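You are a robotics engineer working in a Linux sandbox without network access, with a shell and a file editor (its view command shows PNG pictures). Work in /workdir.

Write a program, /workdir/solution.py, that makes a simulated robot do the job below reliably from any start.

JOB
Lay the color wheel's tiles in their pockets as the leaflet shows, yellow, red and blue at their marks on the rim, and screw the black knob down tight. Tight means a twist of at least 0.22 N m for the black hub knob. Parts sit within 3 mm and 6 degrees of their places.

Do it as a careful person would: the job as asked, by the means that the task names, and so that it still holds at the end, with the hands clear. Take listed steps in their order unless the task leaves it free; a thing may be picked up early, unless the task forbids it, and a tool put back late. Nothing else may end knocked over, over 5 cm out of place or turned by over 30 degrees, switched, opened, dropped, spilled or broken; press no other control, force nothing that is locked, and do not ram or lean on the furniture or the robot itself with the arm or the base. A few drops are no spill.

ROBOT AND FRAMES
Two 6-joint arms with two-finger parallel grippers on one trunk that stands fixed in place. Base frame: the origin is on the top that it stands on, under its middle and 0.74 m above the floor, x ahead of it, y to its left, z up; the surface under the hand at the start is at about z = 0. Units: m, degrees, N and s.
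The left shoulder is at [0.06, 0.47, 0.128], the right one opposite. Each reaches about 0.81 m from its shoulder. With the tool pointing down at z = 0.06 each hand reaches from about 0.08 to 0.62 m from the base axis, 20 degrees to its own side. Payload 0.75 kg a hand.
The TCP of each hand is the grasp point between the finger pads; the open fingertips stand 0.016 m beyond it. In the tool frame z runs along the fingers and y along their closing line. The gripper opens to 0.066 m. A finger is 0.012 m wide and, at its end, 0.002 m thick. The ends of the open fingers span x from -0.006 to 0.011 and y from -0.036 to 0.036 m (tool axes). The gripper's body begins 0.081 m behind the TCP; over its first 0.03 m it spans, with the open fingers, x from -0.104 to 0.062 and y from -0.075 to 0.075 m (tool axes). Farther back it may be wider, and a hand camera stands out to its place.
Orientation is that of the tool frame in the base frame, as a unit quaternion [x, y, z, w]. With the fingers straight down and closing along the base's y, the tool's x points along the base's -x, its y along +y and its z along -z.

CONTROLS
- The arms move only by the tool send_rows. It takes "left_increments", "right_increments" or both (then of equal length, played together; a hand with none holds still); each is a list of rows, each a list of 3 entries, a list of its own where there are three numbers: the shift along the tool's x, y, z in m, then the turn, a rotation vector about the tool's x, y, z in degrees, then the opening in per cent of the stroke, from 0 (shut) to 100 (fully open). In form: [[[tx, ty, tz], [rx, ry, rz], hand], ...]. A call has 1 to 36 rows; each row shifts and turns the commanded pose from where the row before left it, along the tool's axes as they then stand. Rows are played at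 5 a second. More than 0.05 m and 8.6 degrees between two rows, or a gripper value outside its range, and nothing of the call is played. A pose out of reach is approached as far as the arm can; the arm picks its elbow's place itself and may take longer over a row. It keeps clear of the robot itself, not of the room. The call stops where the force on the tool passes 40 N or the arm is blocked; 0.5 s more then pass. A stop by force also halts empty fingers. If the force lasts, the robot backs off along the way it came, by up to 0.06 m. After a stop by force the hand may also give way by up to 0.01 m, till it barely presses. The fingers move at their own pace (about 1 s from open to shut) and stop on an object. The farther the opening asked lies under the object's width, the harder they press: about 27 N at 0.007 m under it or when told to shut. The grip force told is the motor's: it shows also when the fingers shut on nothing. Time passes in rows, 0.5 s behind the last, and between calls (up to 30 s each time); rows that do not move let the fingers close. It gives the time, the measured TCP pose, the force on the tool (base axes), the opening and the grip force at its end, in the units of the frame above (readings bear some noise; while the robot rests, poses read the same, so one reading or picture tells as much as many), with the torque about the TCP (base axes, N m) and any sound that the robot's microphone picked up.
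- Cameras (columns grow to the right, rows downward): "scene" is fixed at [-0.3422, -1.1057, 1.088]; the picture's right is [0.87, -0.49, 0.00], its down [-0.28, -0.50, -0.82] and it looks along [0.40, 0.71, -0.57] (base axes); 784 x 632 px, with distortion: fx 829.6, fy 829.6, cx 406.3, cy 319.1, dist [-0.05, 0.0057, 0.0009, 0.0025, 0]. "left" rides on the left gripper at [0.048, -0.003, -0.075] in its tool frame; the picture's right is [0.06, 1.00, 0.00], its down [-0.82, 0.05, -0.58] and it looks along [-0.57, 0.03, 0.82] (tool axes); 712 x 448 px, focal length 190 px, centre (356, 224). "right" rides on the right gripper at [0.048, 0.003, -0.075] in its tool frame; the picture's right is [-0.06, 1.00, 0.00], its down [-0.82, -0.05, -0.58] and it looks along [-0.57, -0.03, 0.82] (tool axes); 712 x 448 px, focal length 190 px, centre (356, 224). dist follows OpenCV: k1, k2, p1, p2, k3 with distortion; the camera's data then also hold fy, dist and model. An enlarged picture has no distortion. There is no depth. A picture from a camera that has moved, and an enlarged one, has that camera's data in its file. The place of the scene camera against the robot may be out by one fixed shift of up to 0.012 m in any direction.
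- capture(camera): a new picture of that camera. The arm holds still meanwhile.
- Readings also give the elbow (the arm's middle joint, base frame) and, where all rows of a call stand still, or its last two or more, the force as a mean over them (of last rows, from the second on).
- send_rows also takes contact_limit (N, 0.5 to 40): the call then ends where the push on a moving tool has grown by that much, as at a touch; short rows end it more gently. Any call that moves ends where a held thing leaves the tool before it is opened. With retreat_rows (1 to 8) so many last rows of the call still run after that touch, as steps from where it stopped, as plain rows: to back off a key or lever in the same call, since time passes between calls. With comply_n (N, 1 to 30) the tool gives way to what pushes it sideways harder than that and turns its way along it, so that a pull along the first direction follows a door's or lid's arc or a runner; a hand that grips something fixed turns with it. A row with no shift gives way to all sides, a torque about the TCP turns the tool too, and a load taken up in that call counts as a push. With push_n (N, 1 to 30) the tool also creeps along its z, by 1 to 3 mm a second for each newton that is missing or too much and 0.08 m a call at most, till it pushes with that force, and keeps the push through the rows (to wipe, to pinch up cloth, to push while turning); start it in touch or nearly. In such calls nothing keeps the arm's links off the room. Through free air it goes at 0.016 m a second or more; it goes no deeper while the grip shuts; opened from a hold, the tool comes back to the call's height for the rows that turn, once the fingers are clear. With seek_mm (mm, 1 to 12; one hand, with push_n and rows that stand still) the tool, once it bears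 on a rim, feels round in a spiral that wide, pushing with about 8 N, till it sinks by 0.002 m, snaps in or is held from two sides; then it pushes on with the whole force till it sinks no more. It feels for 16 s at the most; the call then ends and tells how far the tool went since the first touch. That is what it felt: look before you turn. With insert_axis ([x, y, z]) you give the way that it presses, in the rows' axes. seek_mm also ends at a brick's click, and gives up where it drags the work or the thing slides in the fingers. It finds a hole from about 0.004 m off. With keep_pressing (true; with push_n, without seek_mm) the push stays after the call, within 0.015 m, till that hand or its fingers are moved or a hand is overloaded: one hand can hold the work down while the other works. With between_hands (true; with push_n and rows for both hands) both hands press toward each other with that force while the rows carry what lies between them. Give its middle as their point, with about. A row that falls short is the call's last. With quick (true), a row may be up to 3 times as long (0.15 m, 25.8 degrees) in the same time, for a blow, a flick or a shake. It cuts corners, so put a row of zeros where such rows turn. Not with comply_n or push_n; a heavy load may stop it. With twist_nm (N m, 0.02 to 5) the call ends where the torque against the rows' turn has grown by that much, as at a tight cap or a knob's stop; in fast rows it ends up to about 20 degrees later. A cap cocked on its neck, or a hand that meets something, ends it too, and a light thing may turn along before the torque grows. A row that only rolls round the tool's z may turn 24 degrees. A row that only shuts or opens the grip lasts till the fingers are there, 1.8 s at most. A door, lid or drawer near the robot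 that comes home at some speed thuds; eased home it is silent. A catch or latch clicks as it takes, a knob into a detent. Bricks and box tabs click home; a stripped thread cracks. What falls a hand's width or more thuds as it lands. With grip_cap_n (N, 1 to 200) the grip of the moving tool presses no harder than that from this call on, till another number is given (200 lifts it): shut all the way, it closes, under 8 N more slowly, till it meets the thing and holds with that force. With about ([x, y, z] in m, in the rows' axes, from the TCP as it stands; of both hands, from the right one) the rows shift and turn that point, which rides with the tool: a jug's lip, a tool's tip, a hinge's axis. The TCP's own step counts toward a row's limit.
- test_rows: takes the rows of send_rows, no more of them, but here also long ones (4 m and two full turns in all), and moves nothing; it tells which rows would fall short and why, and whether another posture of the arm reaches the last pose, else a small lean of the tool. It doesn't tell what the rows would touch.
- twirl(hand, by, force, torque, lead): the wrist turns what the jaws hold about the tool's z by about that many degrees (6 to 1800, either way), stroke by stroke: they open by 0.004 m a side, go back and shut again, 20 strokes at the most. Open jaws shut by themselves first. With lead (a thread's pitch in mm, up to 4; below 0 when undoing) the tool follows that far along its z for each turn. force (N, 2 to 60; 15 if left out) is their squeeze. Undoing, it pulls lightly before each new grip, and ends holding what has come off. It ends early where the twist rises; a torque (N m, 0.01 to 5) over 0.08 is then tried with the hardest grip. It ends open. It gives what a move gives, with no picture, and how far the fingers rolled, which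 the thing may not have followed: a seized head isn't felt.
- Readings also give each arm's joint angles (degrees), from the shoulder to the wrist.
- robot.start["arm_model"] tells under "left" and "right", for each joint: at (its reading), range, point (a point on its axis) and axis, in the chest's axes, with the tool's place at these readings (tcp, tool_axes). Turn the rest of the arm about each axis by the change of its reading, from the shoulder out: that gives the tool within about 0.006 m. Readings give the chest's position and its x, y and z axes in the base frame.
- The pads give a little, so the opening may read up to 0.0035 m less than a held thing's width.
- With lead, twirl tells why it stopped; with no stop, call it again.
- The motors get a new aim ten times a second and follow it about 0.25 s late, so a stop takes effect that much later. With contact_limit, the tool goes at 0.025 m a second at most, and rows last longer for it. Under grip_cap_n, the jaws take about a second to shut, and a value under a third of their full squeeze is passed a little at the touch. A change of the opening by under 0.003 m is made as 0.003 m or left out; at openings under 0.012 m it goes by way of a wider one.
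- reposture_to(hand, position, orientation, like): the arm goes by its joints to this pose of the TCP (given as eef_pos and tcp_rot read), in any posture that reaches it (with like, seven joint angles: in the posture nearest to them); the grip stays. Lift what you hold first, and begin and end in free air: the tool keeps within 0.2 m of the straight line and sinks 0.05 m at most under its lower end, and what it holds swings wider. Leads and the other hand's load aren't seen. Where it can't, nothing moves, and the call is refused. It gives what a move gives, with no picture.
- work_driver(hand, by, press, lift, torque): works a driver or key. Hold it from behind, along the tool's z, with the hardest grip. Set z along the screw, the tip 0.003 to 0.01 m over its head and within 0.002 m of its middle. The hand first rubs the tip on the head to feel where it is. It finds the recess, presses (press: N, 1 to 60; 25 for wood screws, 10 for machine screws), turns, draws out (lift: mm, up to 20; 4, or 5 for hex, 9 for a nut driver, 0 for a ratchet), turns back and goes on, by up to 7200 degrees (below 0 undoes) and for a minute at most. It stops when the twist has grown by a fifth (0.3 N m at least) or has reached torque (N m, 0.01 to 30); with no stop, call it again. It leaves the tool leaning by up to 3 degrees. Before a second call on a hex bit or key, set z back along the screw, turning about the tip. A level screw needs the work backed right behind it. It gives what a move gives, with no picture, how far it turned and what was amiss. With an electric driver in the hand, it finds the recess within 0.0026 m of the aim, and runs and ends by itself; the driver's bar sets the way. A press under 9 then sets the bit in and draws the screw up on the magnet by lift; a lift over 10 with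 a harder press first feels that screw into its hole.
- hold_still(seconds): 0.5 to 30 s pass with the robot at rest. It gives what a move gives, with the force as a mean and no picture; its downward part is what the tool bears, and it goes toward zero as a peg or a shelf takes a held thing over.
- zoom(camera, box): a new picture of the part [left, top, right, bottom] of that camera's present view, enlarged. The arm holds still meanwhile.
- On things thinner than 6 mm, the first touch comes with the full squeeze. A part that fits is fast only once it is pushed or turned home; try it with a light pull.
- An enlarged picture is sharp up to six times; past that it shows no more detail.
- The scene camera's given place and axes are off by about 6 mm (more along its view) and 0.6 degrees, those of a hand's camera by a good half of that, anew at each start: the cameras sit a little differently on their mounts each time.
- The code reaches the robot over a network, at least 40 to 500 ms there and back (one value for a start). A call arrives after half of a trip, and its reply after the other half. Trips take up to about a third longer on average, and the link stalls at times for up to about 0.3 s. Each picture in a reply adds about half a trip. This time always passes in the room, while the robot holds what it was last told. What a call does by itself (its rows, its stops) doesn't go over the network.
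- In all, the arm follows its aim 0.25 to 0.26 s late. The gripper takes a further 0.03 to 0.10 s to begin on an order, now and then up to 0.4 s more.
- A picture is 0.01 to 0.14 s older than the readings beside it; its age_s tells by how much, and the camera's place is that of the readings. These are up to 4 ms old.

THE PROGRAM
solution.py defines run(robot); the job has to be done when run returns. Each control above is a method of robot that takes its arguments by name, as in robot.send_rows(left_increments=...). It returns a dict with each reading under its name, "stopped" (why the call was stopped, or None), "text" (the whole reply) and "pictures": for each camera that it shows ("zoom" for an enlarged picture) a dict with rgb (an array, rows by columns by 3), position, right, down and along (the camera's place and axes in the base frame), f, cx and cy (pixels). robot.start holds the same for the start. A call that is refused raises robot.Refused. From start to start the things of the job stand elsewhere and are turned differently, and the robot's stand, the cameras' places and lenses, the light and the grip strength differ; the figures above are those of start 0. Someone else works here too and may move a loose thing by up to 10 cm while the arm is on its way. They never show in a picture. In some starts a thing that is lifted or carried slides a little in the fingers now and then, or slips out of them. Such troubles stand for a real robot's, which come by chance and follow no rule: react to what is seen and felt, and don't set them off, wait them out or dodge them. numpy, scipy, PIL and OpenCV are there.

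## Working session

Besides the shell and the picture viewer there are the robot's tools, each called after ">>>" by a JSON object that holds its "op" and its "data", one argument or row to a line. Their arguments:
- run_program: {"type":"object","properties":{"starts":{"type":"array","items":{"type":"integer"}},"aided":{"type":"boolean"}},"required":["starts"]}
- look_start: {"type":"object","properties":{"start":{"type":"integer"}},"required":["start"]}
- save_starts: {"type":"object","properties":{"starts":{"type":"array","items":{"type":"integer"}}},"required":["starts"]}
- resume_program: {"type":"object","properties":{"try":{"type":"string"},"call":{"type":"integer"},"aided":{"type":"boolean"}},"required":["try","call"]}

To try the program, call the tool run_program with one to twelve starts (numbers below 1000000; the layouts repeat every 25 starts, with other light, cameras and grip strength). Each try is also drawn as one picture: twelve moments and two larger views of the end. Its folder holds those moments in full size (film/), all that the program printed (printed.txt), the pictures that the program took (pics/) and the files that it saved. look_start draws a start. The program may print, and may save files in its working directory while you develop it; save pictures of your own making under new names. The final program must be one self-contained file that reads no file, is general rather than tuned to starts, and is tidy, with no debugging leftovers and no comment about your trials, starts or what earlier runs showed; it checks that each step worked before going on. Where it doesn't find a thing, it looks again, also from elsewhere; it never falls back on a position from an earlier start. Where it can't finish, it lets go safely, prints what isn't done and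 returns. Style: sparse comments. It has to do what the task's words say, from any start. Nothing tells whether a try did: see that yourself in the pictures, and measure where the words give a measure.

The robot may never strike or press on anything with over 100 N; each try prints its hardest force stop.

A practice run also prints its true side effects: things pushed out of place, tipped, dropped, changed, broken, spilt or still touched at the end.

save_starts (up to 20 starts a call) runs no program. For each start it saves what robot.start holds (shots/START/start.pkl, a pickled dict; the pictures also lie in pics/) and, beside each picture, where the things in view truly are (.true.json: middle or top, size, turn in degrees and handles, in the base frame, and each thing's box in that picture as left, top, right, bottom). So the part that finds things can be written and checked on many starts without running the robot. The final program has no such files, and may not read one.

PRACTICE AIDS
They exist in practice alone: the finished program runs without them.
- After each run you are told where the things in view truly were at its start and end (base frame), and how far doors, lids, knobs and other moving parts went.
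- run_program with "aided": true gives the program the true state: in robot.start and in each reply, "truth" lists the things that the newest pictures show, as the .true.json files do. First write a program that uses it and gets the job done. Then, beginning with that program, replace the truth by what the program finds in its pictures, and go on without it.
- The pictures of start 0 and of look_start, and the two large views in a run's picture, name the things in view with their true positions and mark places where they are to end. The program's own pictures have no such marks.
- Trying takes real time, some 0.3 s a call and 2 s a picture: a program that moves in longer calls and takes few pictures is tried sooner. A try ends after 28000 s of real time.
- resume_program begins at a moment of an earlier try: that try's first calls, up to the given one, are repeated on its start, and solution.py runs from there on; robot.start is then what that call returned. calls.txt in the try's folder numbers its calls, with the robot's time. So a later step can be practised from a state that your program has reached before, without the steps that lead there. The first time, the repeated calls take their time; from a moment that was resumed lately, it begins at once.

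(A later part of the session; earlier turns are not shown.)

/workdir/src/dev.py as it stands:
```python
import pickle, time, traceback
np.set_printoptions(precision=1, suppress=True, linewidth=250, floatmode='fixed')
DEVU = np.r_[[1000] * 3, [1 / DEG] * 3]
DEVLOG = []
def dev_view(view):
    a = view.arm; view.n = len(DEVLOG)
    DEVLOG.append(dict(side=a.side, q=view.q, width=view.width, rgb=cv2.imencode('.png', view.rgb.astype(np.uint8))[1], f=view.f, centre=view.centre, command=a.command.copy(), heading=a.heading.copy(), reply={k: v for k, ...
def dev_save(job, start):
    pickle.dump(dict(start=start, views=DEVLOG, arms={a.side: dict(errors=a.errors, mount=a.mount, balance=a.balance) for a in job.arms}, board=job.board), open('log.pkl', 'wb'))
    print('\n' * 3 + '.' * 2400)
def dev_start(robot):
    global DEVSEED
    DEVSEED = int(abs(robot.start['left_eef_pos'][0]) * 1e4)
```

```bash
cd /workdir && ls && cat build.sh && wc -l src/* && cat src/p1.py src/p2.py
```

```text
ana1.py
ana10.py
ana11.py
ana12.py
ana13.py
ana14.py
ana2.py
ana3.py
ana4.py
ana5.py
ana6.py
ana7.py
ana8.py
ana9.py
b10.py
b11.py
b2.py
b3.py
b4.py
b5.py
b6.py
b7.py
b8.py
b9.py
bench.py
build.sh
dv.py
e1.py
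e2.py
e3.py
exp.py
geo.py
lib0.py
pics
runs
sheet.py
shots
show.py
solution.py
src
st.py
start0
t1.py
t2.py
t3.py
t4.py
t5.py
tmp
#!/bin/bash
cd /workdir; cat src/p1.py src/p2.py src/p3.py src/p4.py src/dev.py src/$1.py > solution.py; python -c "import solution"
   13 src/dev.py
  145 src/p1.py
  201 src/p2.py
  527 src/p3.py
  627 src/p4.py
    1 src/x0.py
   24 src/x1.py
   13 src/x2.py
   62 src/x3.py
   42 src/x4.py
 1655 total
"""Lays the colour wheel's tiles in their pockets and screws the hub knob tight.

The hand cameras do all the measuring. Each arm is first calibrated on the board; a part is
then steered to its place by fitting it and the board in the same picture.
"""
from contextlib import suppress
from dataclasses import dataclass
from functools import cached_property, lru_cache

import cv2
import numpy as np
from scipy.optimize import least_squares
from scipy.spatial.transform import Rotation

DEG = np.pi / 180
MM = 0.001

# The board's frame has x toward the yellow mark; a tile's frame lies under its peg, x outward.
BOARD_RADIUS, RIM_RADIUS, HUB_RADIUS = 0.137, 0.1218, 0.015
FLOOR, RIB_TOP, RIM_TOP, STUD_TOP = 0.020, 0.0248, 0.026, 0.046
RIB_RADII = (0.052, 0.086)
RINGS = {"dark": (0.088, 0.120, 0.104), "bright": (0.054, 0.084, 0.069),
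         "light": (0.016, 0.050, 0.036)}  # inner, outer and peg radius
SECTORS = {"blue": 120, "red": -120, "yellow": 0, "green": 60, "purple": 180, "orange": -60}
MARKS = ("yellow", "red", "blue")
TILE_TOP, TILE_GAP, PEG_TOP, PEG_RADIUS = 0.008, 0.002, 0.023, 0.006
FLANGE_RADIUS, FLANGE_TOP, HEAD_RADIUS, HEAD_BOTTOM, KNOB_TOP = 0.021, 0.003, 0.0148, 0.021, 0.0345
THREAD_TOP, KNOB_HOME = 0.0373, 0.0285  # the knob's underside when set on, and when screwed down
STROKE = 150 * DEG  # the wrist rolls from -STROKE to STROKE
FINAL_TWIST = 0.47  # as read, which includes up to 0.16 N m of the wrist's friction
HUES = {"red": (-35, 9, 0.28), "orange": (9, 36, 0.37), "yellow": (44, 80, 0.38),
        "green": (100, 178, 0.22), "blue": (-160, -115, 0.28),
        "purple": (-115, -65, 0.22)}  # range of hue, and least chroma
WOOD_HUE = 40

# Outline of one finger as its camera sees it, in tool axes, y counted from the pad.
FINGER_EDGES = MM * np.array([[[19.76, 27.34, -41.26], [10.23, 6.82, 5.86]],
                              [[11.61, 0.0, 16.0], [1.2, 0.0, 16.0]],
                              [[-1.4, 0.0, 16.0], [-24.08, 6.29, -46.48]]])
KNUCKLE = MM * np.array([[26.1, 80.0, -47.0], [26.5, 15.0, -45.0]])
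# Half of the hand's outline (x, y) at several z, in tool axes.
HAND_SECTIONS = {
    0.0: [(0.012, 0.02), (-0.012, 0.02)],
    -0.05: [(0.03, 0.06), (-0.03, 0.06)],
    -0.081: [(0.062, 0.025), (0.04, 0.075), (-0.04, 0.075), (-0.104, 0.025)],
    -0.13: [(0.062, 0.025), (0.04, 0.075), (-0.04, 0.075), (-0.108, 0.025)],
    -0.22: [(0.04, 0.04), (-0.04, 0.04)]}
FINGERTIPS = np.array([(x, y, 0.016) for x in (-0.006, 0.011) for y in (-0.036, 0.036)])
TRUNK_RADIUS, FOOT_RADIUS = 0.04, 0.083
LEAFLET_HEIGHT, WALL = 0.29, 0.19  # the wall stands this far behind the leaflet's foot
CARRY = 0.058  # a part's underside clears every peg and the stud at this height
CLEAR = 0.085  # the fingertips clear the knob on its stud at this height
WIDE = 0.066


class Trouble(Exception):
    """A step could not be done."""


def rot_z(angle):
    c, s = np.cos(angle), np.sin(angle)
    return np.array([[c, -s, 0], [s, c, 0], [0, 0, 1.0]])


def rot_y(angle):
    c, s = np.cos(angle), np.sin(angle)
    return np.array([[c, 0, s], [0, 1.0, 0], [-s, 0, c]])


def rot(vector):
    return cv2.Rodrigues(np.array(vector, float))[0]


def rotvec(matrix):
    return Rotation.from_matrix(matrix).as_rotvec()


def frame(rotation=None, position=(0, 0, 0)):
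    pose = np.eye(4)
    if rotation is not None:
        pose[:3, :3] = rotation
    pose[:3, 3] = position
    return pose


def flat(x, y, z=0.0, yaw=0.0):
    return frame(rot_z(yaw), (x, y, z))


def invert(pose):
    return frame(pose[:3, :3].T, -pose[:3, :3].T @ pose[:3, 3])


def nudge(vector):
    return frame(rot(vector[3:6]), vector[:3])


def difference(a, b):
    """The shift and turn, in a's axes, that lead from a to b."""
    step = invert(a) @ b
    return np.r_[step[:3, 3], rotvec(step[:3, :3])]


def transform(pose, points):
    return np.asarray(points) @ pose[:3, :3].T + pose[:3, 3]


def raised(pose, by):
    return flat(0, 0, by) @ pose


def yaw_of(pose):
    return np.arctan2(pose[1, 0], pose[0, 0])


def tilt_of(pose):
    return np.arccos(min(1.0, abs(pose[2, 2])))


def levelled(pose, z=0.0):
    return flat(pose[0, 3], pose[1, 3], z, yaw_of(pose))


def wrap(angle):
    return (angle + np.pi) % (2 * np.pi) - np.pi


def directions(angles):
    return np.stack([np.cos(angles), np.sin(angles), np.zeros_like(angles)], -1)


def circles(radius, heights, count=12):
    ring = radius * directions(np.arange(count) * 2 * np.pi / count)
    return np.vstack([ring + [0, 0, z] for z in heights])


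def spread(shift, height, tilt, yaw):
    """Uncertainty of a pose, from millimetres and degrees."""
    return np.array([shift * MM, shift * MM, height * MM, tilt * DEG, tilt * DEG, yaw * DEG])


UP = np.array([0, 0, 1.0])
DOWN = rot_y(np.pi)


class Arm:
    """One arm: its kinematics, its calibration, its moves and its camera."""

    PLAY = DEG * np.array([0.25, 0.0, 0.45, 0.22, 0.18, 0.28])
    DEADBAND = DEG * np.array([0.07, 0.05, 0.08, 0.15, 0.12, 0.15])

    def __init__(self, robot, side):
        self.robot, self.side, self.reply = robot, side, robot.start
        model = robot.start["arm_model"][side]
        chest = np.array(robot.start["chest position"])
        used = [0, 1, 3, 4, 5, 6]
        points, axes = np.array(model["point"])[used] + chest, np.array(model["axis"])[used]
        tool = frame(np.array(model["tool_axes"]).T, np.array(model["tcp"]) + chest)
        self.shoulder = points[1]
        joints = [points[1], points[2], points[4], tool[:3, 3]]
        self.links = np.linalg.norm(np.diff(joints, axis=0), axis=1)
        self.q = self.inverse(tool)
        across = rot_z(self.q[0])[:, 1]
        own_axes = [UP, across, across, points[4] - points[2], across, tool[:3, 2]]
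        signs = np.sign((axes * own_axes).sum(1))
        room = DEG * (np.array(model["range"])[used] - np.array(model["at"])[used, None])
        self.limits = np.sort(self.q[:, None] + signs[:, None] * room, axis=1)
        self.nominal_mount = invert(self.read_pose()) @ camera_frame(robot.start["pictures"][side])
        self.mount = self.nominal_mount
        self.errors = np.zeros(15)  # joint offsets, shift of the base, offset of the tool
        self.balance = np.ones(3)
        self.opening = 100.0
        self.part, self.held = None, None  # what the hand holds, and its pose in the tool
        self.command = self.q.copy()
        self.heading = np.zeros(6)
        self.bias, self.fresh = np.zeros(6), np.zeros(6, bool)

    def forward(self, q):
        upper = rot_z(q[0]) @ rot_y(q[1])
        fore = upper @ rot_y(q[2])
        tool = fore @ rot_z(q[3]) @ rot_y(q[4]) @ rot_z(q[5])
        return frame(tool, self.shoulder + self.links @ [upper[:, 2], fore[:, 2], tool[:, 2]])

    def inverse(self, pose):
        upper, fore, hand = self.links
        x, y, z = pose[:3, 3] - hand * pose[:3, 2] - self.shoulder
        cosine = (x * x + y * y + z * z - upper ** 2 - fore ** 2) / (2 * upper * fore)
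        bend = np.arccos(np.clip(cosine, -1, 1))
        lift = (np.arctan2(np.hypot(x, y), z)
                - np.arctan2(fore * np.sin(bend), upper + fore * np.cos(bend)))
        waist = np.arctan2(y, x)
        m = (rot_z(waist) @ rot_y(lift + bend)).T @ pose[:3, :3]
        return np.array([waist, lift, bend, np.arctan2(m[1, 2], m[0, 2]),
                         np.arccos(np.clip(m[2, 2], -1, 1)), np.arctan2(m[2, 1], -m[2, 0])])

    def pose(self, q=None, errors=None):
        """Where the tool truly is at these joint readings."""
        q = self.q if q is None else q
        errors = self.errors if errors is None else errors
        return frame(None, errors[6:9]) @ self.forward(q + errors[:6]) @ nudge(errors[9:])

    def joints(self, pose):
        """The joint readings at which the tool is truly at this pose."""
        errors = self.errors
        return self.inverse(frame(None, -errors[6:9]) @ pose @ nudge(-errors[9:])) - errors[:6]

    def slack(self, q):
        """The angle left to the nearest limit of a joint or of the reach."""
        stretch = min(q[2], q[2] + self.errors[2]) - 12 * DEG
        return min((q - self.limits[:, 0]).min(), (self.limits[:, 1] - q).min(), stretch / 2,
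                   q[4] - 12 * DEG, 80 * DEG - abs(q[3]), 125 * DEG - abs(q[0]))

    @property
    def width(self):
        return self.reply[self.side + "_width"]

    @property
    def twist(self):
        """The torque against a clockwise turn of the tool, the wrist's friction included."""
        return -self.read_pose()[:3, 2] @ self.reply[self.side + "_ft_torque"]

    def read_pose(self):
        return frame(Rotation.from_quat(self.reply[self.side + "_tcp_rot"]).as_matrix(),
                     self.reply[self.side + "_eef_pos"])

    def note(self, reply):
        self.reply = reply
        self.q = self.inverse(self.read_pose())

    def lag(self, q, heading):
        """How far the soft joints rest from their command after moving this way."""
        reach = self.links[0] * np.sin(q[1]) + self.links[1] * np.sin(q[1] + q[2])
        sag, play = np.zeros(6), self.PLAY.copy()
        sag[1] = DEG * np.interp(reach, [0.1, 0.22, 0.46, 0.56], [0.0, 0.4, 1.12, 1.27])
        play[1] = DEG * np.interp(reach, [0.22, 0.46, 0.56], [0.4, 0.72, 0.85])
        sag[2] = 0.45 * DEG
        return sag + self.bias - play * heading

    def anchor(self):
        """Makes the commanded pose known by naming it outright."""
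        self.heading = np.zeros(6)
        self.command = self.q - self.lag(self.q, self.heading)
        aim = self.forward(self.command)
        with suppress(self.robot.Refused):
            self.note(self.robot.reposture_to(
                hand=self.side, position=aim[:3, 3].tolist(),
                orientation=Rotation.from_matrix(aim[:3, :3]).as_quat().tolist(),
                like=list(self.reply[self.side + "_joint angles"])))

    def follow(self, path, width=None, rest=1, touching=False):
        """Goes through these joint readings, one a row."""
        if width is not None:
            self.opening = float(np.clip(100 * width / WIDE, 0, 100))
        rows, last = [], self.q
        for q in path:
            moving = np.abs(q - last) > self.DEADBAND
            self.heading = np.where(moving, np.sign(q - last), self.heading)
            aim = np.where(moving, q - self.lag(q, self.heading), self.command)
            last = np.where(moving, q, last)
            rows += self.rows_to(aim)
        self.fresh = (last != self.q) & (not touching)
        hitch = self.play(rows + [[[0, 0, 0], [0, 0, 0], self.opening]] * rest)
        if hitch:
            raise Trouble(f"the {self.side} arm did not get there ({hitch})")

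    def rows_to(self, aim):
        aim = np.clip(aim, self.limits[:, 0] + DEG, self.limits[:, 1] - DEG)
        step = difference(self.forward(self.command), self.forward(aim))
        count = 1 + int(max(np.linalg.norm(step[:3]) / 0.048, np.linalg.norm(step[3:]) / (8.4 * DEG)))
        turn = step[3:] / count
        self.command = aim
        return [[(rot(-i * turn) @ step[:3] / count).tolist(), (turn / DEG).tolist(), self.opening]
                for i in range(count)]

    def play(self, rows, **options):
        """Sends rows. Gives the reason if they did not run to their end."""
        for i in range(0, len(rows), 36):
            self.note(self.robot.send_rows(**{self.side + "_increments": rows[i:i + 36]}, **options))
            for key in self.reply:  #D
                if key not in self.robot.start and not any(w in key for w in ('mean force', 'joints allow', 'stops so far')): print('!!', self.reply['time_s'], key, self.reply[key], self.reply[self.side + '_force'], self.width)  #D
            stopped = self.reply["stopped"]
            if stopped or "out of reach" in self.reply["text"]:
                self.heading, self.fresh = np.zeros(6), np.zeros(6, bool)
                self.command = self.q.copy() if stopped else self.q - self.lag(self.q, self.heading)
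                return stopped or "out of reach"
        return None

    def blend(self, first, last, share, position):
        """Joint readings with the tool at position and the wrist this share of the way round."""
        wrist = first + share * (last - first)
        return np.r_[self.joints(frame(self.pose(wrist)[:3, :3], position))[:5], wrist[5]]

    def line(self, first, last, step=0.03):
        """Joint readings along a straight way of the tool, with the wrist turning evenly."""
        a, b = self.pose(first)[:3, 3], self.pose(last)[:3, 3]
        turn = np.abs(last - first)
        count = 1 + int(max(np.linalg.norm(b - a) / step,
                            (abs(last[0] - first[0] - last[5] + first[5]) + turn[3:5].max() / 2) / (8 * DEG)))
        return [self.blend(first, last, s, a + s * (b - a)) for s in np.arange(1, count) / count] + [last]

    def lifted(self, q, floor):
        """These joint readings, or higher ones if the fingers or their load would be under floor."""
        pose = self.pose(q)
        lowest = FINGERTIPS if self.part is None else transform(self.held, self.part.outline)
        lack = floor - transform(pose, lowest)[:, 2].min()
        return q if lack <= 0 else np.r_[self.joints(raised(pose, lack))[:5], q[5]]

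    def swung(self, q, rise):
        """These joint readings with the TCP raised by the shoulder alone."""
        reach = np.linalg.norm((self.pose(q)[:3, 3] - self.shoulder)[:2])
        return q - [0, rise / reach, 0, 0, 0, 0]

    def go(self, goal, width=None, step=0.008, touching=False):
        self.follow(self.line(self.q, goal, step), width, touching=touching)

    def grip(self, width):
        self.follow([], width, rest=2)

    def relax(self, goal):
        """Commands the goal with no allowance for friction, so that the joints do not creep off it."""
        self.heading = np.zeros(6)
        q = np.r_[self.joints(goal)[:5], self.q[5]]
        self.play(self.rows_to(q - self.lag(q, self.heading)))

    def roll(self, angle, step, **options):
        """Turns the wrist alone, by at most step a row. Gives the reason if it was stopped."""
        count = 1 + int(abs(angle) / step)
        self.command = self.command + [0, 0, 0, 0, 0, angle]
        rows = [[[0, 0, 0], [0, 0, angle / count / DEG], self.opening]] * count
        return self.play(rows + [[[0, 0, 0], [0, 0, 0], self.opening]], **options)

    def look(self):
        view = View(self, self.robot.capture(camera=self.side)["pictures"][self.side])
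        self.q = view.q
        surprise = self.q - self.command - self.lag(self.q, self.heading)
        self.bias += 0.3 * self.fresh * np.clip(surprise, -0.6 * DEG, 0.6 * DEG)
        self.fresh[:] = False
        dev_view(view)  #D
        return view


def camera_frame(picture):
    axes = np.array([picture["right"], picture["down"], picture["along"]]).T
    return frame(Rotation.from_matrix(axes).as_matrix(), picture["position"])
```

```bash
cd /workdir && cat src/p3.py
```

```text
class View:
    """A hand camera's picture and the arm's posture when it was taken."""

    def __init__(self, arm, picture):
        self.arm, self.width, self.masks = arm, arm.width, {}
        self.rgb = picture["rgb"].astype(np.float32)
        self.f, self.centre = picture["f"], np.array([picture["cx"], picture["cy"]]) - 0.5
        self.q = arm.inverse(camera_frame(picture) @ invert(arm.nominal_mount))

    @property
    def tool(self):
        return self.arm.pose(self.q)

    @property
    def camera(self):
        return self.tool @ self.arm.mount

    def pixels(self, points):
        """Pixels of points given in the camera's frame."""
        uv = self.centre + self.f * points[..., :2] / np.maximum(points[..., 2:], 1e-4)
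        return np.clip(uv, -9000, 9000)

    def project(self, points, pose=np.eye(4)):
        return self.pixels(transform(invert(self.camera) @ pose, points))

    def ground(self, pixel, z):
        """The point at height z that a pixel shows, if it is seen steeply enough."""
        camera = self.camera
        ray = camera[:3, :3] @ np.r_[(pixel - self.centre) / self.f, 1]
        if -ray[2] < 0.4 * np.linalg.norm(ray):
            return None
        return camera[:3, 3] + ray * (z - camera[2, 3]) / ray[2]

    def fingers(self, points, side):
        return (points + [0, self.width / 2, 0]) * [1, side, 1]

    @cached_property
    def free(self):
        """1 where the hand does not cover the picture."""
        covered = np.zeros(self.rgb.shape[:2], np.uint8)
        covered[340:] = 1
        to_camera = invert(self.arm.mount)
        for side in (-1, 1):
            for part in (FINGER_EDGES.reshape(-1, 3), KNUCKLE):
                uv = self.pixels(transform(to_camera, self.fingers(part, side)))
                uv = np.vstack([uv, [uv[-1, 0], 500], [uv[0, 0], 500]])
                cv2.fillPoly(covered, [np.int32(np.round(uv))], 1)
        return 1 - cv2.dilate(covered, np.ones((7, 7), np.uint8))

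    def clear_of(self, parts, pegs_only=False):
        """1 where neither the hand nor any of these (part, pose) pairs covers the picture."""
        covered, to_camera = np.zeros_like(self.free), invert(self.camera)
        for part, pose in parts:
            seen = to_camera @ pose
            handle = np.int32(np.round(self.pixels(transform(seen, part.handle))))
            cv2.fillConvexPoly(covered, cv2.convexHull(handle), 1)
            for z in () if pegs_only else part.layers:
                uv = self.pixels(transform(seen, part.outline + z * UP))
                cv2.fillPoly(covered, [np.int32(np.round(uv))], 1)
        return self.free & (1 - cv2.dilate(covered, np.ones((5, 5), np.uint8)))

    @cached_property
    def light(self):
        grey = self.rgb.mean(2)
        return grey / np.median(grey[:150])

    @cached_property
    def chroma(self):
        """Hue and colourfulness of each pixel, as a vector."""
        rgb = cv2.GaussianBlur(self.rgb, (0, 0), 0.7) * self.arm.balance.astype(np.float32)
        r, g, b = np.moveaxis(3 * rgb / (rgb.sum(2, keepdims=True) + 20), 2, 0)
        return np.dstack([r - (g + b) / 2, 0.866 * (g - b)])

    @cached_property
    def wood(self):
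        return np.clip(likeness(self.chroma, WOOD_HUE), -0.05, 0.25) / 0.25

    def shows(self, colour):
        """1 where the picture has this colour."""
        if colour not in self.masks:
            low, high, least = HUES[colour]
            a, b = np.moveaxis(self.chroma, 2, 0)
            hue = np.arctan2(b, a) / DEG
            self.masks[colour] = np.uint8((hue > low) & (hue < high) & (np.hypot(a, b) > least))
        return self.masks[colour]


def white_balance(view):
    """The gains that make the table grey."""
    uv = view.project(grid((0.3, 0.15), 0.3, 0.01, 0))
    table = sample(view.rgb, uv)[sample(view.free, uv, False) > 0]
    grey = np.median(table / (table.mean(1, keepdims=True) + 1), axis=0)
    return grey.mean() / grey


def likeness(chroma, hue):
    c, s = np.float32(np.cos(hue * DEG)), np.float32(np.sin(hue * DEG))
    return chroma[..., 0] * c + chroma[..., 1] * s - np.abs(chroma[..., 1] * c - chroma[..., 0] * s)


def sample(image, uv, smooth=True):
    maps = np.float32(uv).reshape(len(uv), -1, 2)
    values = cv2.remap(image, maps, None, cv2.INTER_LINEAR if smooth else cv2.INTER_NEAREST)
    return values.reshape(uv.shape[:-1] + image.shape[2:])


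def grid(centre, half, cell, z):
    steps = np.arange(-round(half / cell), round(half / cell) + 1) * cell
    x, y = np.meshgrid(centre[0] + steps, centre[1] + steps)
    return np.dstack([x, y, np.full_like(x, z)])


class Edges:
    """Points on a thing's edges, followed across the edge in a picture."""

    def __init__(self, view, seen, points, outward, free, span, along=None):
        along = np.cross(UP, outward) if along is None else along
        local = transform(seen, points)
        uv = view.pixels(local)
        height, width = view.rgb.shape[:2]
        keep = (uv > 4).all(1) & (uv < [width - 5, height - 5]).all(1) & (local[:, 2] > 0.01)
        keep[keep] = free[np.int32(uv[keep, 1] + 0.5), np.int32(uv[keep, 0] + 0.5)] > 0
        self.uv, local = uv[keep], local[keep]
        slope = seen[:2, :3] - (local[:, :2] / local[:, 2:])[:, :, None] * seen[2, :3]
        slope *= view.f / local[:, 2:, None]
        tangent = np.einsum("nij,nj->ni", slope, along[keep])
        normal = tangent[:, ::-1] * [-1, 1] / (np.linalg.norm(tangent, axis=1)[:, None] + 1e-9)
        gain = np.einsum("ni,nij->nj", normal, slope)
        sign = np.sign((gain * outward[keep]).sum(1))[:, None]
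        self.normal, self.gain = normal * sign, gain * sign
        self.jacobian = np.hstack([self.gain, np.cross(points[keep], self.gain)])
        self.steps = search_steps(span)

    def profile(self, image, shift=0.0):
        offsets = self.steps + np.reshape(shift, (-1, 1))
        return sample(image, self.uv[:, None] + offsets[..., None] * self.normal[:, None])

    def fall(self, image, shift=0.0):
        return sum(weight * (self.profile(image, shift - reach) - self.profile(image, shift + reach))
                   for reach, weight in ((0.5, 0.5), (1.0, 0.25)))

    def falling(self, image, least=0.04):
        return [(self.jacobian, self.fall(image) / least, 1.0)] if len(self.uv) else []


def search_steps(span):
    return np.arange(-span - 1, span + 1.01, 0.5)


def peaks(contrast, weight, span):
    """In pixels, where each row's likeliest peak of contrast lies; nan where it is under 1."""
    steps = search_steps(span)
    a, b, c = contrast[:, :-2], contrast[:, 1:-1], contrast[:, 2:]
    score = (contrast * weight)[:, 1:-1] * (b >= a) * (b >= c)
    at = np.arange(len(score)), np.argmax(score * np.exp(-0.5 * (steps[1:-1] / span) ** 2), 1)
    fine = 0.25 * (a[at] - c[at]) / np.minimum(a[at] - 2 * b[at] + c[at], -1e-6)
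    return np.where(score[at] > 1, steps[at[1] + 1] + fine, np.nan)


@dataclass
class Fit:
    pose: np.ndarray
    tried: int = 0  # edge points in view
    agreed: int = 0  # those that the picture bears out
    information: np.ndarray = None

    @property
    def share(self):
        return self.agreed / max(self.tried, 1)


def likeliest(measure, prior, sigma, span):
    """Of many poses scattered about the prior, the one whose edges lie on most contrast."""
    found = measure(prior, span)
    if not found:
        return prior
    jacobian = np.vstack([part[0] for part in found]) * sigma
    score = np.vstack([np.clip(contrast * weight, 0, 5) for _, contrast, weight in found])
    score = np.pad(cv2.GaussianBlur(score, (0, 0), 1.0, sigmaY=0.01), ((0, 0), (1, 1)))
    random, best = np.random.default_rng(0), np.zeros((1, 6))
    for scatter, keep in ((1.3, 60), (0.5, 30), (0.2, 1)):
        trials = np.vstack([best, np.resize(best, (2400, 6)) + scatter * random.normal(size=(2400, 6))])
        at = np.clip(np.int32(2 * (trials @ jacobian.T + span) + 3.5), 0, score.shape[1] - 1)
        total = score[np.arange(len(score)), at].sum(1) - 2 * (trials ** 2).sum(1)
        best = trials[np.argsort(-total)[:keep]]
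    return prior @ nudge(best[0] * sigma)


def fit_edges(measure, prior, sigma, spans, start=None):
    """Moves a pose till the edges that measure(pose, span) looks for match the picture."""
    fit = Fit(prior if start is None else start)
    for span in spans:
        found = measure(fit.pose, span)
        if not found:
            return Fit(fit.pose)
        jacobian = np.vstack([part[0] for part in found])
        offsets = np.concatenate([peaks(*part[1:], span) for part in found])
        valid = ~np.isnan(offsets)
        jacobian, offsets = jacobian[valid], offsets[valid]
        drift, step = difference(prior, fit.pose), np.zeros(6)
        for scale in np.maximum(0.45, span * np.array([0.6, 0.35, 0.2, 0.2])):
            weights = 1 / (1 + ((offsets - jacobian @ step) / scale) ** 2) / max(0.6, scale) ** 2
            information = (jacobian.T * weights) @ jacobian
            step = np.linalg.solve(information + np.diag(sigma ** -2.0),
                                   jacobian.T @ (weights * offsets) - drift / sigma ** 2)
        agreed = int((np.abs(offsets - jacobian @ step) < 1).sum())
        fit = Fit(fit.pose @ nudge(step), len(valid), agreed, information)
    return fit


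def fit_mount(views):
    """Finds where the camera sits on the hand from the outline of the fingers."""
    nominal = views[0].arm.nominal_mount
    to_camera = invert(nominal)
    shares = [np.linspace(0.2, 0.95, 14), np.linspace(0.2, 0.8, 5), np.linspace(0.03, 0.8, 16)]
    line = np.vstack([a + s[:, None] * (b - a) for (a, b), s in zip(FINGER_EDGES, shares)])
    along = np.repeat(np.diff(FINGER_EDGES, axis=1)[:, 0], [len(s) for s in shares], 0)
    outward = np.repeat([[1, 0, 0.3], [0, -1, 0], [0, -1, 0]], [len(s) for s in shares], 0)
    darks = [-np.log(view.rgb.max(2) + 40) for view in views]

    def measure(pose, span):
        found = []
        for view, dark in zip(views, darks):
            for side in (-1, 1):
                out, on = ((v * [1, side, 1]) @ nominal[:3, :3] for v in (outward, along))
                points = transform(to_camera, view.fingers(line, side))
                found += Edges(view, pose, points, out, np.ones_like(dark), span, on).falling(dark, 0.06)
        return found

    sigma = np.r_[[4 * MM] * 3, [0.35 * DEG] * 3]
    starts = [nudge(6 * MM * np.r_[axis, 0, 0, 0]) for axis in (np.zeros(3), *np.eye(3), *-np.eye(3))]
    fits = [fit_edges(measure, np.eye(4), sigma, (14, 10, 7, 4, 3, 2, 2), start) for start in starts]
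    best = max(fits, key=lambda fit: fit.agreed)
    return Fit(nominal @ invert(best.pose), best.tried, best.agreed)


@lru_cache(None)
def tile_corners(ring):
    inner, outer, peg = RINGS[ring]
    arcs = []
    for radius, way in ((outer, 1), (inner, -1)):
        half = 30 * DEG - np.arcsin(TILE_GAP / radius)
        arcs.append(radius * directions(way * np.linspace(-half, half, 2 + int(half * radius / 0.002))))
    sides = [np.linspace(a[-1], b[0], 20)[1:-1] for a, b in (arcs, arcs[::-1])]
    return np.vstack([arcs[0], sides[0], arcs[1], sides[1]]) - [peg, 0, 0]


@lru_cache(None)
def tile_edge(ring):
    corners = tile_corners(ring)
    along = np.roll(corners, -1, 0) - corners
    outward = np.cross(along, UP) / np.linalg.norm(along, axis=1)[:, None]
    return corners + along / 2 + TILE_TOP * UP, outward


def measure_tile(view, seen, tile, free, span, sunk, place=np.eye(4)):
    """Looks for a tile's outline: that of its top and side, or of the top alone if it is sunk."""
    points, outward = tile_edge(tile.ring)
    edges = Edges(view, seen, transform(place, points), outward @ place[:3, :3].T, free, span)
    if not len(edges.uv):
        return []
    inward = view.pixels(transform(seen @ place, 0.6 * points + 0.4 * TILE_TOP * UP))
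    inward = inward[(sample(free, inward, False) > 0) & (sample(view.shows(tile.colour), inward, False) > 0)]
    if len(inward) < 4:
        return [(edges.jacobian, 0 * edges.fall(view.light), 0.0)]
    face, tint = (np.median(sample(image, inward), axis=0) for image in (view.rgb, view.chroma))
    level = np.linalg.norm(face) + 20

    def tinted(shift):
        chroma = edges.profile(view.chroma, shift)
        along, across = chroma @ tint / (tint @ tint), chroma @ [tint[1], -tint[0]] / (tint @ tint)
        return np.clip(1.4 * np.minimum(along, 2.2 - along) - 1.3 * np.abs(across), 0, 1)

    def contrast(shift):
        return np.sqrt(np.linalg.norm(edges.fall(view.rgb, shift), axis=2) / level) / 0.1

    if sunk:
        unlike = np.linalg.norm(edges.profile(view.rgb, -2.0) - face, axis=2) / level
        return [(edges.jacobian, contrast(0.0), tinted(-2.5) / (1 + (unlike / 0.25) ** 2))]
    side = np.maximum(0, -TILE_TOP * edges.gain @ place[:3, 2])
    lit = np.clip(2 * np.linalg.norm(edges.profile(view.rgb, side - 1.8), axis=2) / level - 0.5, 0, 1)
    weight = tinted(-2.0) * (0.15 + 0.45 * lit + 0.4 * tinted(side - 1.8)) * (1 - 0.5 * tinted(side + 2))
    return [(edges.jacobian, 0.4 * contrast(0.0) + 0.6 * contrast(side), weight)]


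def fit_tile(views, tile, prior, sigma, span=8, sunk=False):
    def measure(pose, span):
        return [part for view, camera in zip(views, cameras) for part in measure_tile(
            view, camera @ pose, tile, view.clear_of([(tile, pose)], pegs_only=True), span, sunk)]

    cameras = [invert(view.camera) for view in views]
    return fit_edges(measure, prior, sigma, (3, 2, 2), likeliest(measure, prior, sigma, span))


@lru_cache(None)
def tile_stencils(ring):
    """A tile at each 10 degrees in 2 mm cells: positive inside, negative in a band around."""
    stencils = []
    for angle in np.arange(36) * 10 * DEG:
        inside = np.zeros((67, 67), np.uint8)
        corners = (tile_corners(ring) @ rot_z(angle).T)[:, :2] / 0.002 + 33
        cv2.fillPoly(inside, [np.int32(np.round(corners * 16))], 1, shift=4)
        band = cv2.dilate(inside, cv2.getStructuringElement(cv2.MORPH_ELLIPSE, (9, 9))) - inside
        stencils.append(np.float32(inside / inside.sum() - band / band.sum()) / 2)
    return stencils


def tile_guesses(view, colour, rings, z, free):
    """For each patch of this colour, the likeliest (score, ring, pose) of a tile lying at z."""
    shown = view.shows(colour) & free
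    signed = np.float32((2.0 * shown - 1) * free)
    _, _, stats, middles = cv2.connectedComponentsWithStats(np.uint8(shown))
    for area, middle in zip(stats[1:, 4], middles[1:]):
        spot = view.ground(middle, z + 0.006) if area > 40 else None
        if spot is None or area * (transform(invert(view.camera), spot)[2] / view.f) ** 2 < 2e-4:
            continue
        cells = grid(spot, 0.096, 0.002, z + 0.006)
        patch, guesses = sample(signed, view.project(cells)), []
        for ring in rings:
            peaks = [cv2.minMaxLoc(cv2.matchTemplate(patch, stencil, cv2.TM_CCORR))[1::2]
                     for stencil in tile_stencils(ring)]
            for k, (score, (i, j)) in enumerate(peaks):
                if score >= max(peaks[k - 1][0], peaks[(k + 1) % 36][0], 0.35):
                    guesses.append((score, ring, flat(*cells[j + 33, i + 33, :2], z, k * 10 * DEG)))
        guesses.sort(key=lambda guess: -guess[0])
        yield [guess for guess in guesses[:4] if guess[0] > guesses[0][0] - 0.15]


def silhouette(points, outward, section, eye):
    """Moves each point to that corner of the (outward, z) section which the eye sees outermost."""
    section = np.array(section)
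    ahead = ((eye - points) * outward).sum(1)
    corner = section[np.argmax((section[:, 0] - ahead[:, None]) / (eye[2] - section[:, 1]), 1)]
    return points + outward * corner[:, :1] + UP * corner[:, 1:]


@lru_cache(None)
def rib_lines():
    points, outward = [], []
    for sector in np.arange(6) * 60 * DEG:
        spoke, across = directions(sector + DEG * np.array([30, 120]))
        radii = np.r_[np.linspace(23, 43, 4), np.linspace(59, 78, 4), np.linspace(94, 112, 4)] * MM
        for side in (-1, 1):
            points.append(radii[:, None] * spoke)
            outward.append(np.tile(side * across, (len(radii), 1)))
            for radius, half in zip(RIB_RADII, (20, 24)):
                rays = directions(sector + np.linspace(-half, half, 8) * DEG)
                points.append(radius * rays)
                outward.append(side * rays)
    return np.vstack(points), np.vstack(outward)


def fit_board(view, prior, sigma, spans, laid=(), others=()):
    """Fits the ribs, the rim and the tiles laid; others are (part, pose) pairs in the way."""
    ribs, rib_sides = rib_lines()
    rays = directions(np.arange(180) * 2 * DEG)
    camera, dark = invert(view.camera), -view.light

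    def measure(pose, span):
        seen = camera @ pose
        eye = invert(seen)[:3, 3]
        lying = [(tile, pose @ tile.seat) for tile in laid]
        free = view.clear_of(lying + list(others))
        rib = silhouette(ribs, rib_sides, [(0.0015, FLOOR), (0.0015, 0.0228), (0.0003, RIB_TOP)], eye)
        hub = silhouette(HUB_RADIUS * rays[::10], rays[::10],
                         [(0, FLOOR), (0, 0.0235), (-0.002, 0.0262)], eye)
        wall = silhouette(BOARD_RADIUS * rays, rays, [(0, 0), (0, RIM_TOP)], eye)
        rim = np.vstack([BOARD_RADIUS * rays, RIM_RADIUS * rays]) + RIM_TOP * UP
        found = []
        for points, outward, image in ((np.vstack([rib, hub]), np.vstack([rib_sides, rays[::10]]), dark),
                                       (wall, rays, view.wood / 4),
                                       (rim, np.vstack([rays, -rays]), view.light)):
            found += Edges(view, seen, points, outward, free, span).falling(image)
        if len(laid) > 6:
            free = view.clear_of(lying, pegs_only=True) & view.clear_of(others)
            for tile in laid:
                found += measure_tile(view, seen, tile, free, span, True, tile.seat)
        return found

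    return fit_edges(measure, prior, sigma, spans)


def mark_scores(view, pose, yaws):
    """How well the rim's three marks show for each further turn of the board."""
    total = 0
    for colour in MARKS:
        angles = yaws[:, None] + (SECTORS[colour] + np.linspace(-5, 5, 5)) * DEG
        points = np.stack([r * directions(angles) for r in (0.125, 0.130, 0.135)], 1) + RIM_TOP * UP
        shown = np.float32(view.shows(colour) * view.free)
        total = total + sample(shown, view.project(points, pose)).mean((1, 2))
    return total


def find_board(view, rough=False, laid=(), others=()):
    """Searches the whole picture for the board; rough allows for a camera some degrees askew."""
    cells = grid((0.35, 0.15), 0.44, 0.004, RIM_TOP)
    radius = np.linalg.norm(grid((0, 0), 0.168, 0.004, 0), axis=2)
    rim, around = np.float32(np.abs(radius - 0.129) < 0.008), np.float32(np.abs(radius - 0.156) < 0.012)
    free, pivot, guesses = np.float32(view.free), frame(None, view.tool[:3, 3]), []
    for lean in [(x, y, 0) for x in (-4, 0, 4) for y in (-4, 0, 4)] if rough else [(0, 0, 0)]:
        askew = pivot @ frame(rot(DEG * np.array(lean))) @ invert(pivot)
        uv = view.project(cells, askew)
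        wood, valid = sample(view.wood * free, uv), sample(free, uv)
        inner, outer = (cv2.filter2D(wood, -1, ring, borderType=0)
                        / (cv2.filter2D(valid, -1, ring, borderType=0) + 0.2 * ring.sum())
                        for ring in (rim, around))
        _, score, _, (i, j) = cv2.minMaxLoc(inner - outer)
        guesses.append((score, askew @ flat(*cells[j, i, :2])))
    best = None
    for _, pose in sorted(guesses, key=lambda guess: -guess[0])[:4]:
        yaws = np.arange(180) * 2 * DEG
        pose = pose @ flat(0, 0, 0, yaws[np.argmax(mark_scores(view, pose, yaws))])
        sigma = spread(20, 10, 5, 10) if rough else spread(20, 1.5, 0.3, 10)
        fit = fit_board(view, pose, sigma, (12, 8, 6, 4, 3, 2, 2), laid, others)
        marks = mark_scores(view, fit.pose, np.arange(6) * 60 * DEG)
        if fit.share > 0.55 and fit.agreed > 100 and marks[0] >= max(0.5, marks.max()):
            best = fit if best is None or fit.agreed > best.agreed else best
    return best


@dataclass
class Leaflet:
    """The standing leaflet: the middle of its foot, x pointing behind it."""
    pose: np.ndarray
    half: float
    lean: float = 20 * DEG

    def distance(self, points):
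        x, y, z = transform(invert(self.pose), points).T
        gaps = np.array([z * np.sin(self.lean) - x * np.cos(self.lean), x - WALL - 0.03,
                         np.abs(y) - self.half, z - LEAFLET_HEIGHT])
        return np.linalg.norm(np.maximum(gaps, 0), axis=0) + np.minimum(gaps.max(0), 0)


def find_leaflet(view, board):
    """Finds the white sheet's foot behind the board, and then its two sides."""
    white, free = np.log(view.rgb.min(2) + 20), np.float32(view.free)

    def contrast(pose, points, inward):
        total = 0
        for reach in (0.003, 0.005):
            a, b = (view.project(points + side * reach * np.array(inward), pose) for side in (1, -1))
            step = np.clip(sample(white, a) - sample(white, b), -0.25, 0.25)
            total = total + (step * sample(free, a) * sample(free, b)).mean(-1)
        return total / 2

    x, y = np.meshgrid(np.arange(0.13, 0.32, 0.002), np.linspace(-0.16, 0.16, 40), indexing="ij")
    frames = [flat(*board[:2, 3], 0, yaw * DEG) for yaw in range(-15, 16)]
    scores = np.array([contrast(pose, np.dstack([x, y, 0 * x]), (1, 0, 0)) for pose in frames])
    if scores.max() < 0.1:
        return None
    i, j = np.unravel_index(scores.argmax(), scores.shape)
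    foot = frames[i] @ flat(x[j, 0], 0)
    y, up = np.meshgrid(np.arange(0.1, 0.36, 0.002), np.linspace(0.005, 0.13, 25), indexing="ij")
    leans = np.arange(12, 38) * DEG
    scores = np.array([[contrast(foot, np.dstack([up * np.sin(lean), side * y, up * np.cos(lean)]),
                                 (0, -side, 0)) for side in (1, -1)] for lean in leans])
    k = scores.max(2).sum(1).argmax()
    left, right = np.where(scores[k].max(1) > 0.08, y[scores[k].argmax(1), 0], 0.28)
    lean = leans[k] - 2 * DEG if scores[k].max(1).min() > 0.08 else Leaflet.lean
    print('leaflet', foot[:2, 3] / MM, '%.1f' % (yaw_of(foot) / DEG), '%.3f %.3f %.0f' % (left, right, lean / DEG), scores[k].max(1) * 100)  #D
    return Leaflet(foot @ flat(0, (left - right) / 2), (left + right) / 2, lean)


def fit_knob(views, prior, sigma, span):
    """Fits the dark outline of the knob's flange and head."""
    rays = directions(np.arange(48) * 7.5 * DEG)
    bodies = ((FLANGE_RADIUS, 0, FLANGE_TOP), (HEAD_RADIUS, HEAD_BOTTOM, KNOB_TOP - 0.001),
              (0.009, FLANGE_TOP, HEAD_BOTTOM))

    def measure(pose, span):
        found = []
        for view in views:
            seen = invert(view.camera) @ pose
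            eye = invert(seen)[:3, 3]
            for body in bodies[:2]:
                radius, low, high = body
                points = silhouette(radius * rays, rays, [(0, low), (0, high)], eye)
                alone = np.ones(len(rays), bool)
                for other, *heights in set(bodies) - {body}:
                    for z in np.linspace(*heights, 4):
                        crossing = points + (eye - points) * ((z - points[:, 2:]) / (eye[2] - points[:, 2:]))
                        alone &= np.hypot(crossing[:, 0], crossing[:, 1]) > other + 0.001
                edges = Edges(view, seen, points[alone], rays[alone], view.free, span)
                found += edges.falling(-np.log(view.rgb.max(2) + 40), 0.06)
        return found

    return fit_edges(measure, prior, sigma, (3, 2, 2), likeliest(measure, prior, sigma, span))


def knob_guesses(view, z, free):
    """Poses of a knob standing at z under each dark patch of about its size."""
    grey = cv2.GaussianBlur(view.rgb.max(2), (0, 0), 1)
    size = 2 * int(0.035 * view.f / (view.camera[2, 3] - z)) + 1
    around = cv2.morphologyEx(grey, cv2.MORPH_CLOSE, np.ones((2 * size + 1,) * 2, np.uint8))
    dark = np.uint8((grey < 0.6 * around) & (np.linalg.norm(view.chroma, axis=2) < 0.3)) & free
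    dark = cv2.morphologyEx(dark, cv2.MORPH_OPEN, np.ones((5, 5), np.uint8))
    _, _, stats, middles = cv2.connectedComponentsWithStats(dark)
    for area, middle in zip(stats[1:, 4], middles[1:]):
        spot = view.ground(middle, z + 0.014)
        if spot is not None and 6e-4 < area * (transform(invert(view.camera), spot)[2] / view.f) ** 2 < 4e-3:
            yield flat(spot[0], spot[1], z)


def calibrate(arm, sightings, board=None):
    """Fits the arm's errors, and the board's pose unless given, to (view, seen, information)."""
    sigma = np.r_[[3 * DEG] * 6, 20 * MM, 20 * MM, 4 * MM, [0.7 * MM] * 3, [0.3 * DEG] * 3]
    noise = np.diag(spread(0.3, 0.5, 0.06, 0.06) ** 2)
    roots = [np.linalg.cholesky(np.linalg.inv(4 * np.linalg.inv(information) + noise)).T
             for _, _, information in sightings]

    def misses(x):
        pose = flat(x[15], x[16], 0, x[17]) if board is None else board
        return [difference(arm.pose(view.q, x[:15]) @ arm.mount @ seen, pose)
                for view, seen, _ in sightings]

    def residuals(x):
        return np.concatenate([x[:15] / sigma] + [root @ miss for root, miss in zip(roots, misses(x))])

    first = sightings[0][0].camera @ sightings[0][1]
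    start = np.r_[arm.errors, first[:2, 3], yaw_of(first)][:18 if board is None else 15]
    x = least_squares(residuals, start, loss="soft_l1", f_scale=2, x_scale=0.01).x
    arm.errors = x[:15]
    worst = [np.linalg.norm(root @ miss) for root, miss in zip(roots, misses(x))]
    return (flat(x[15], x[16], 0, x[17]) if board is None else board), np.array(worst)
```

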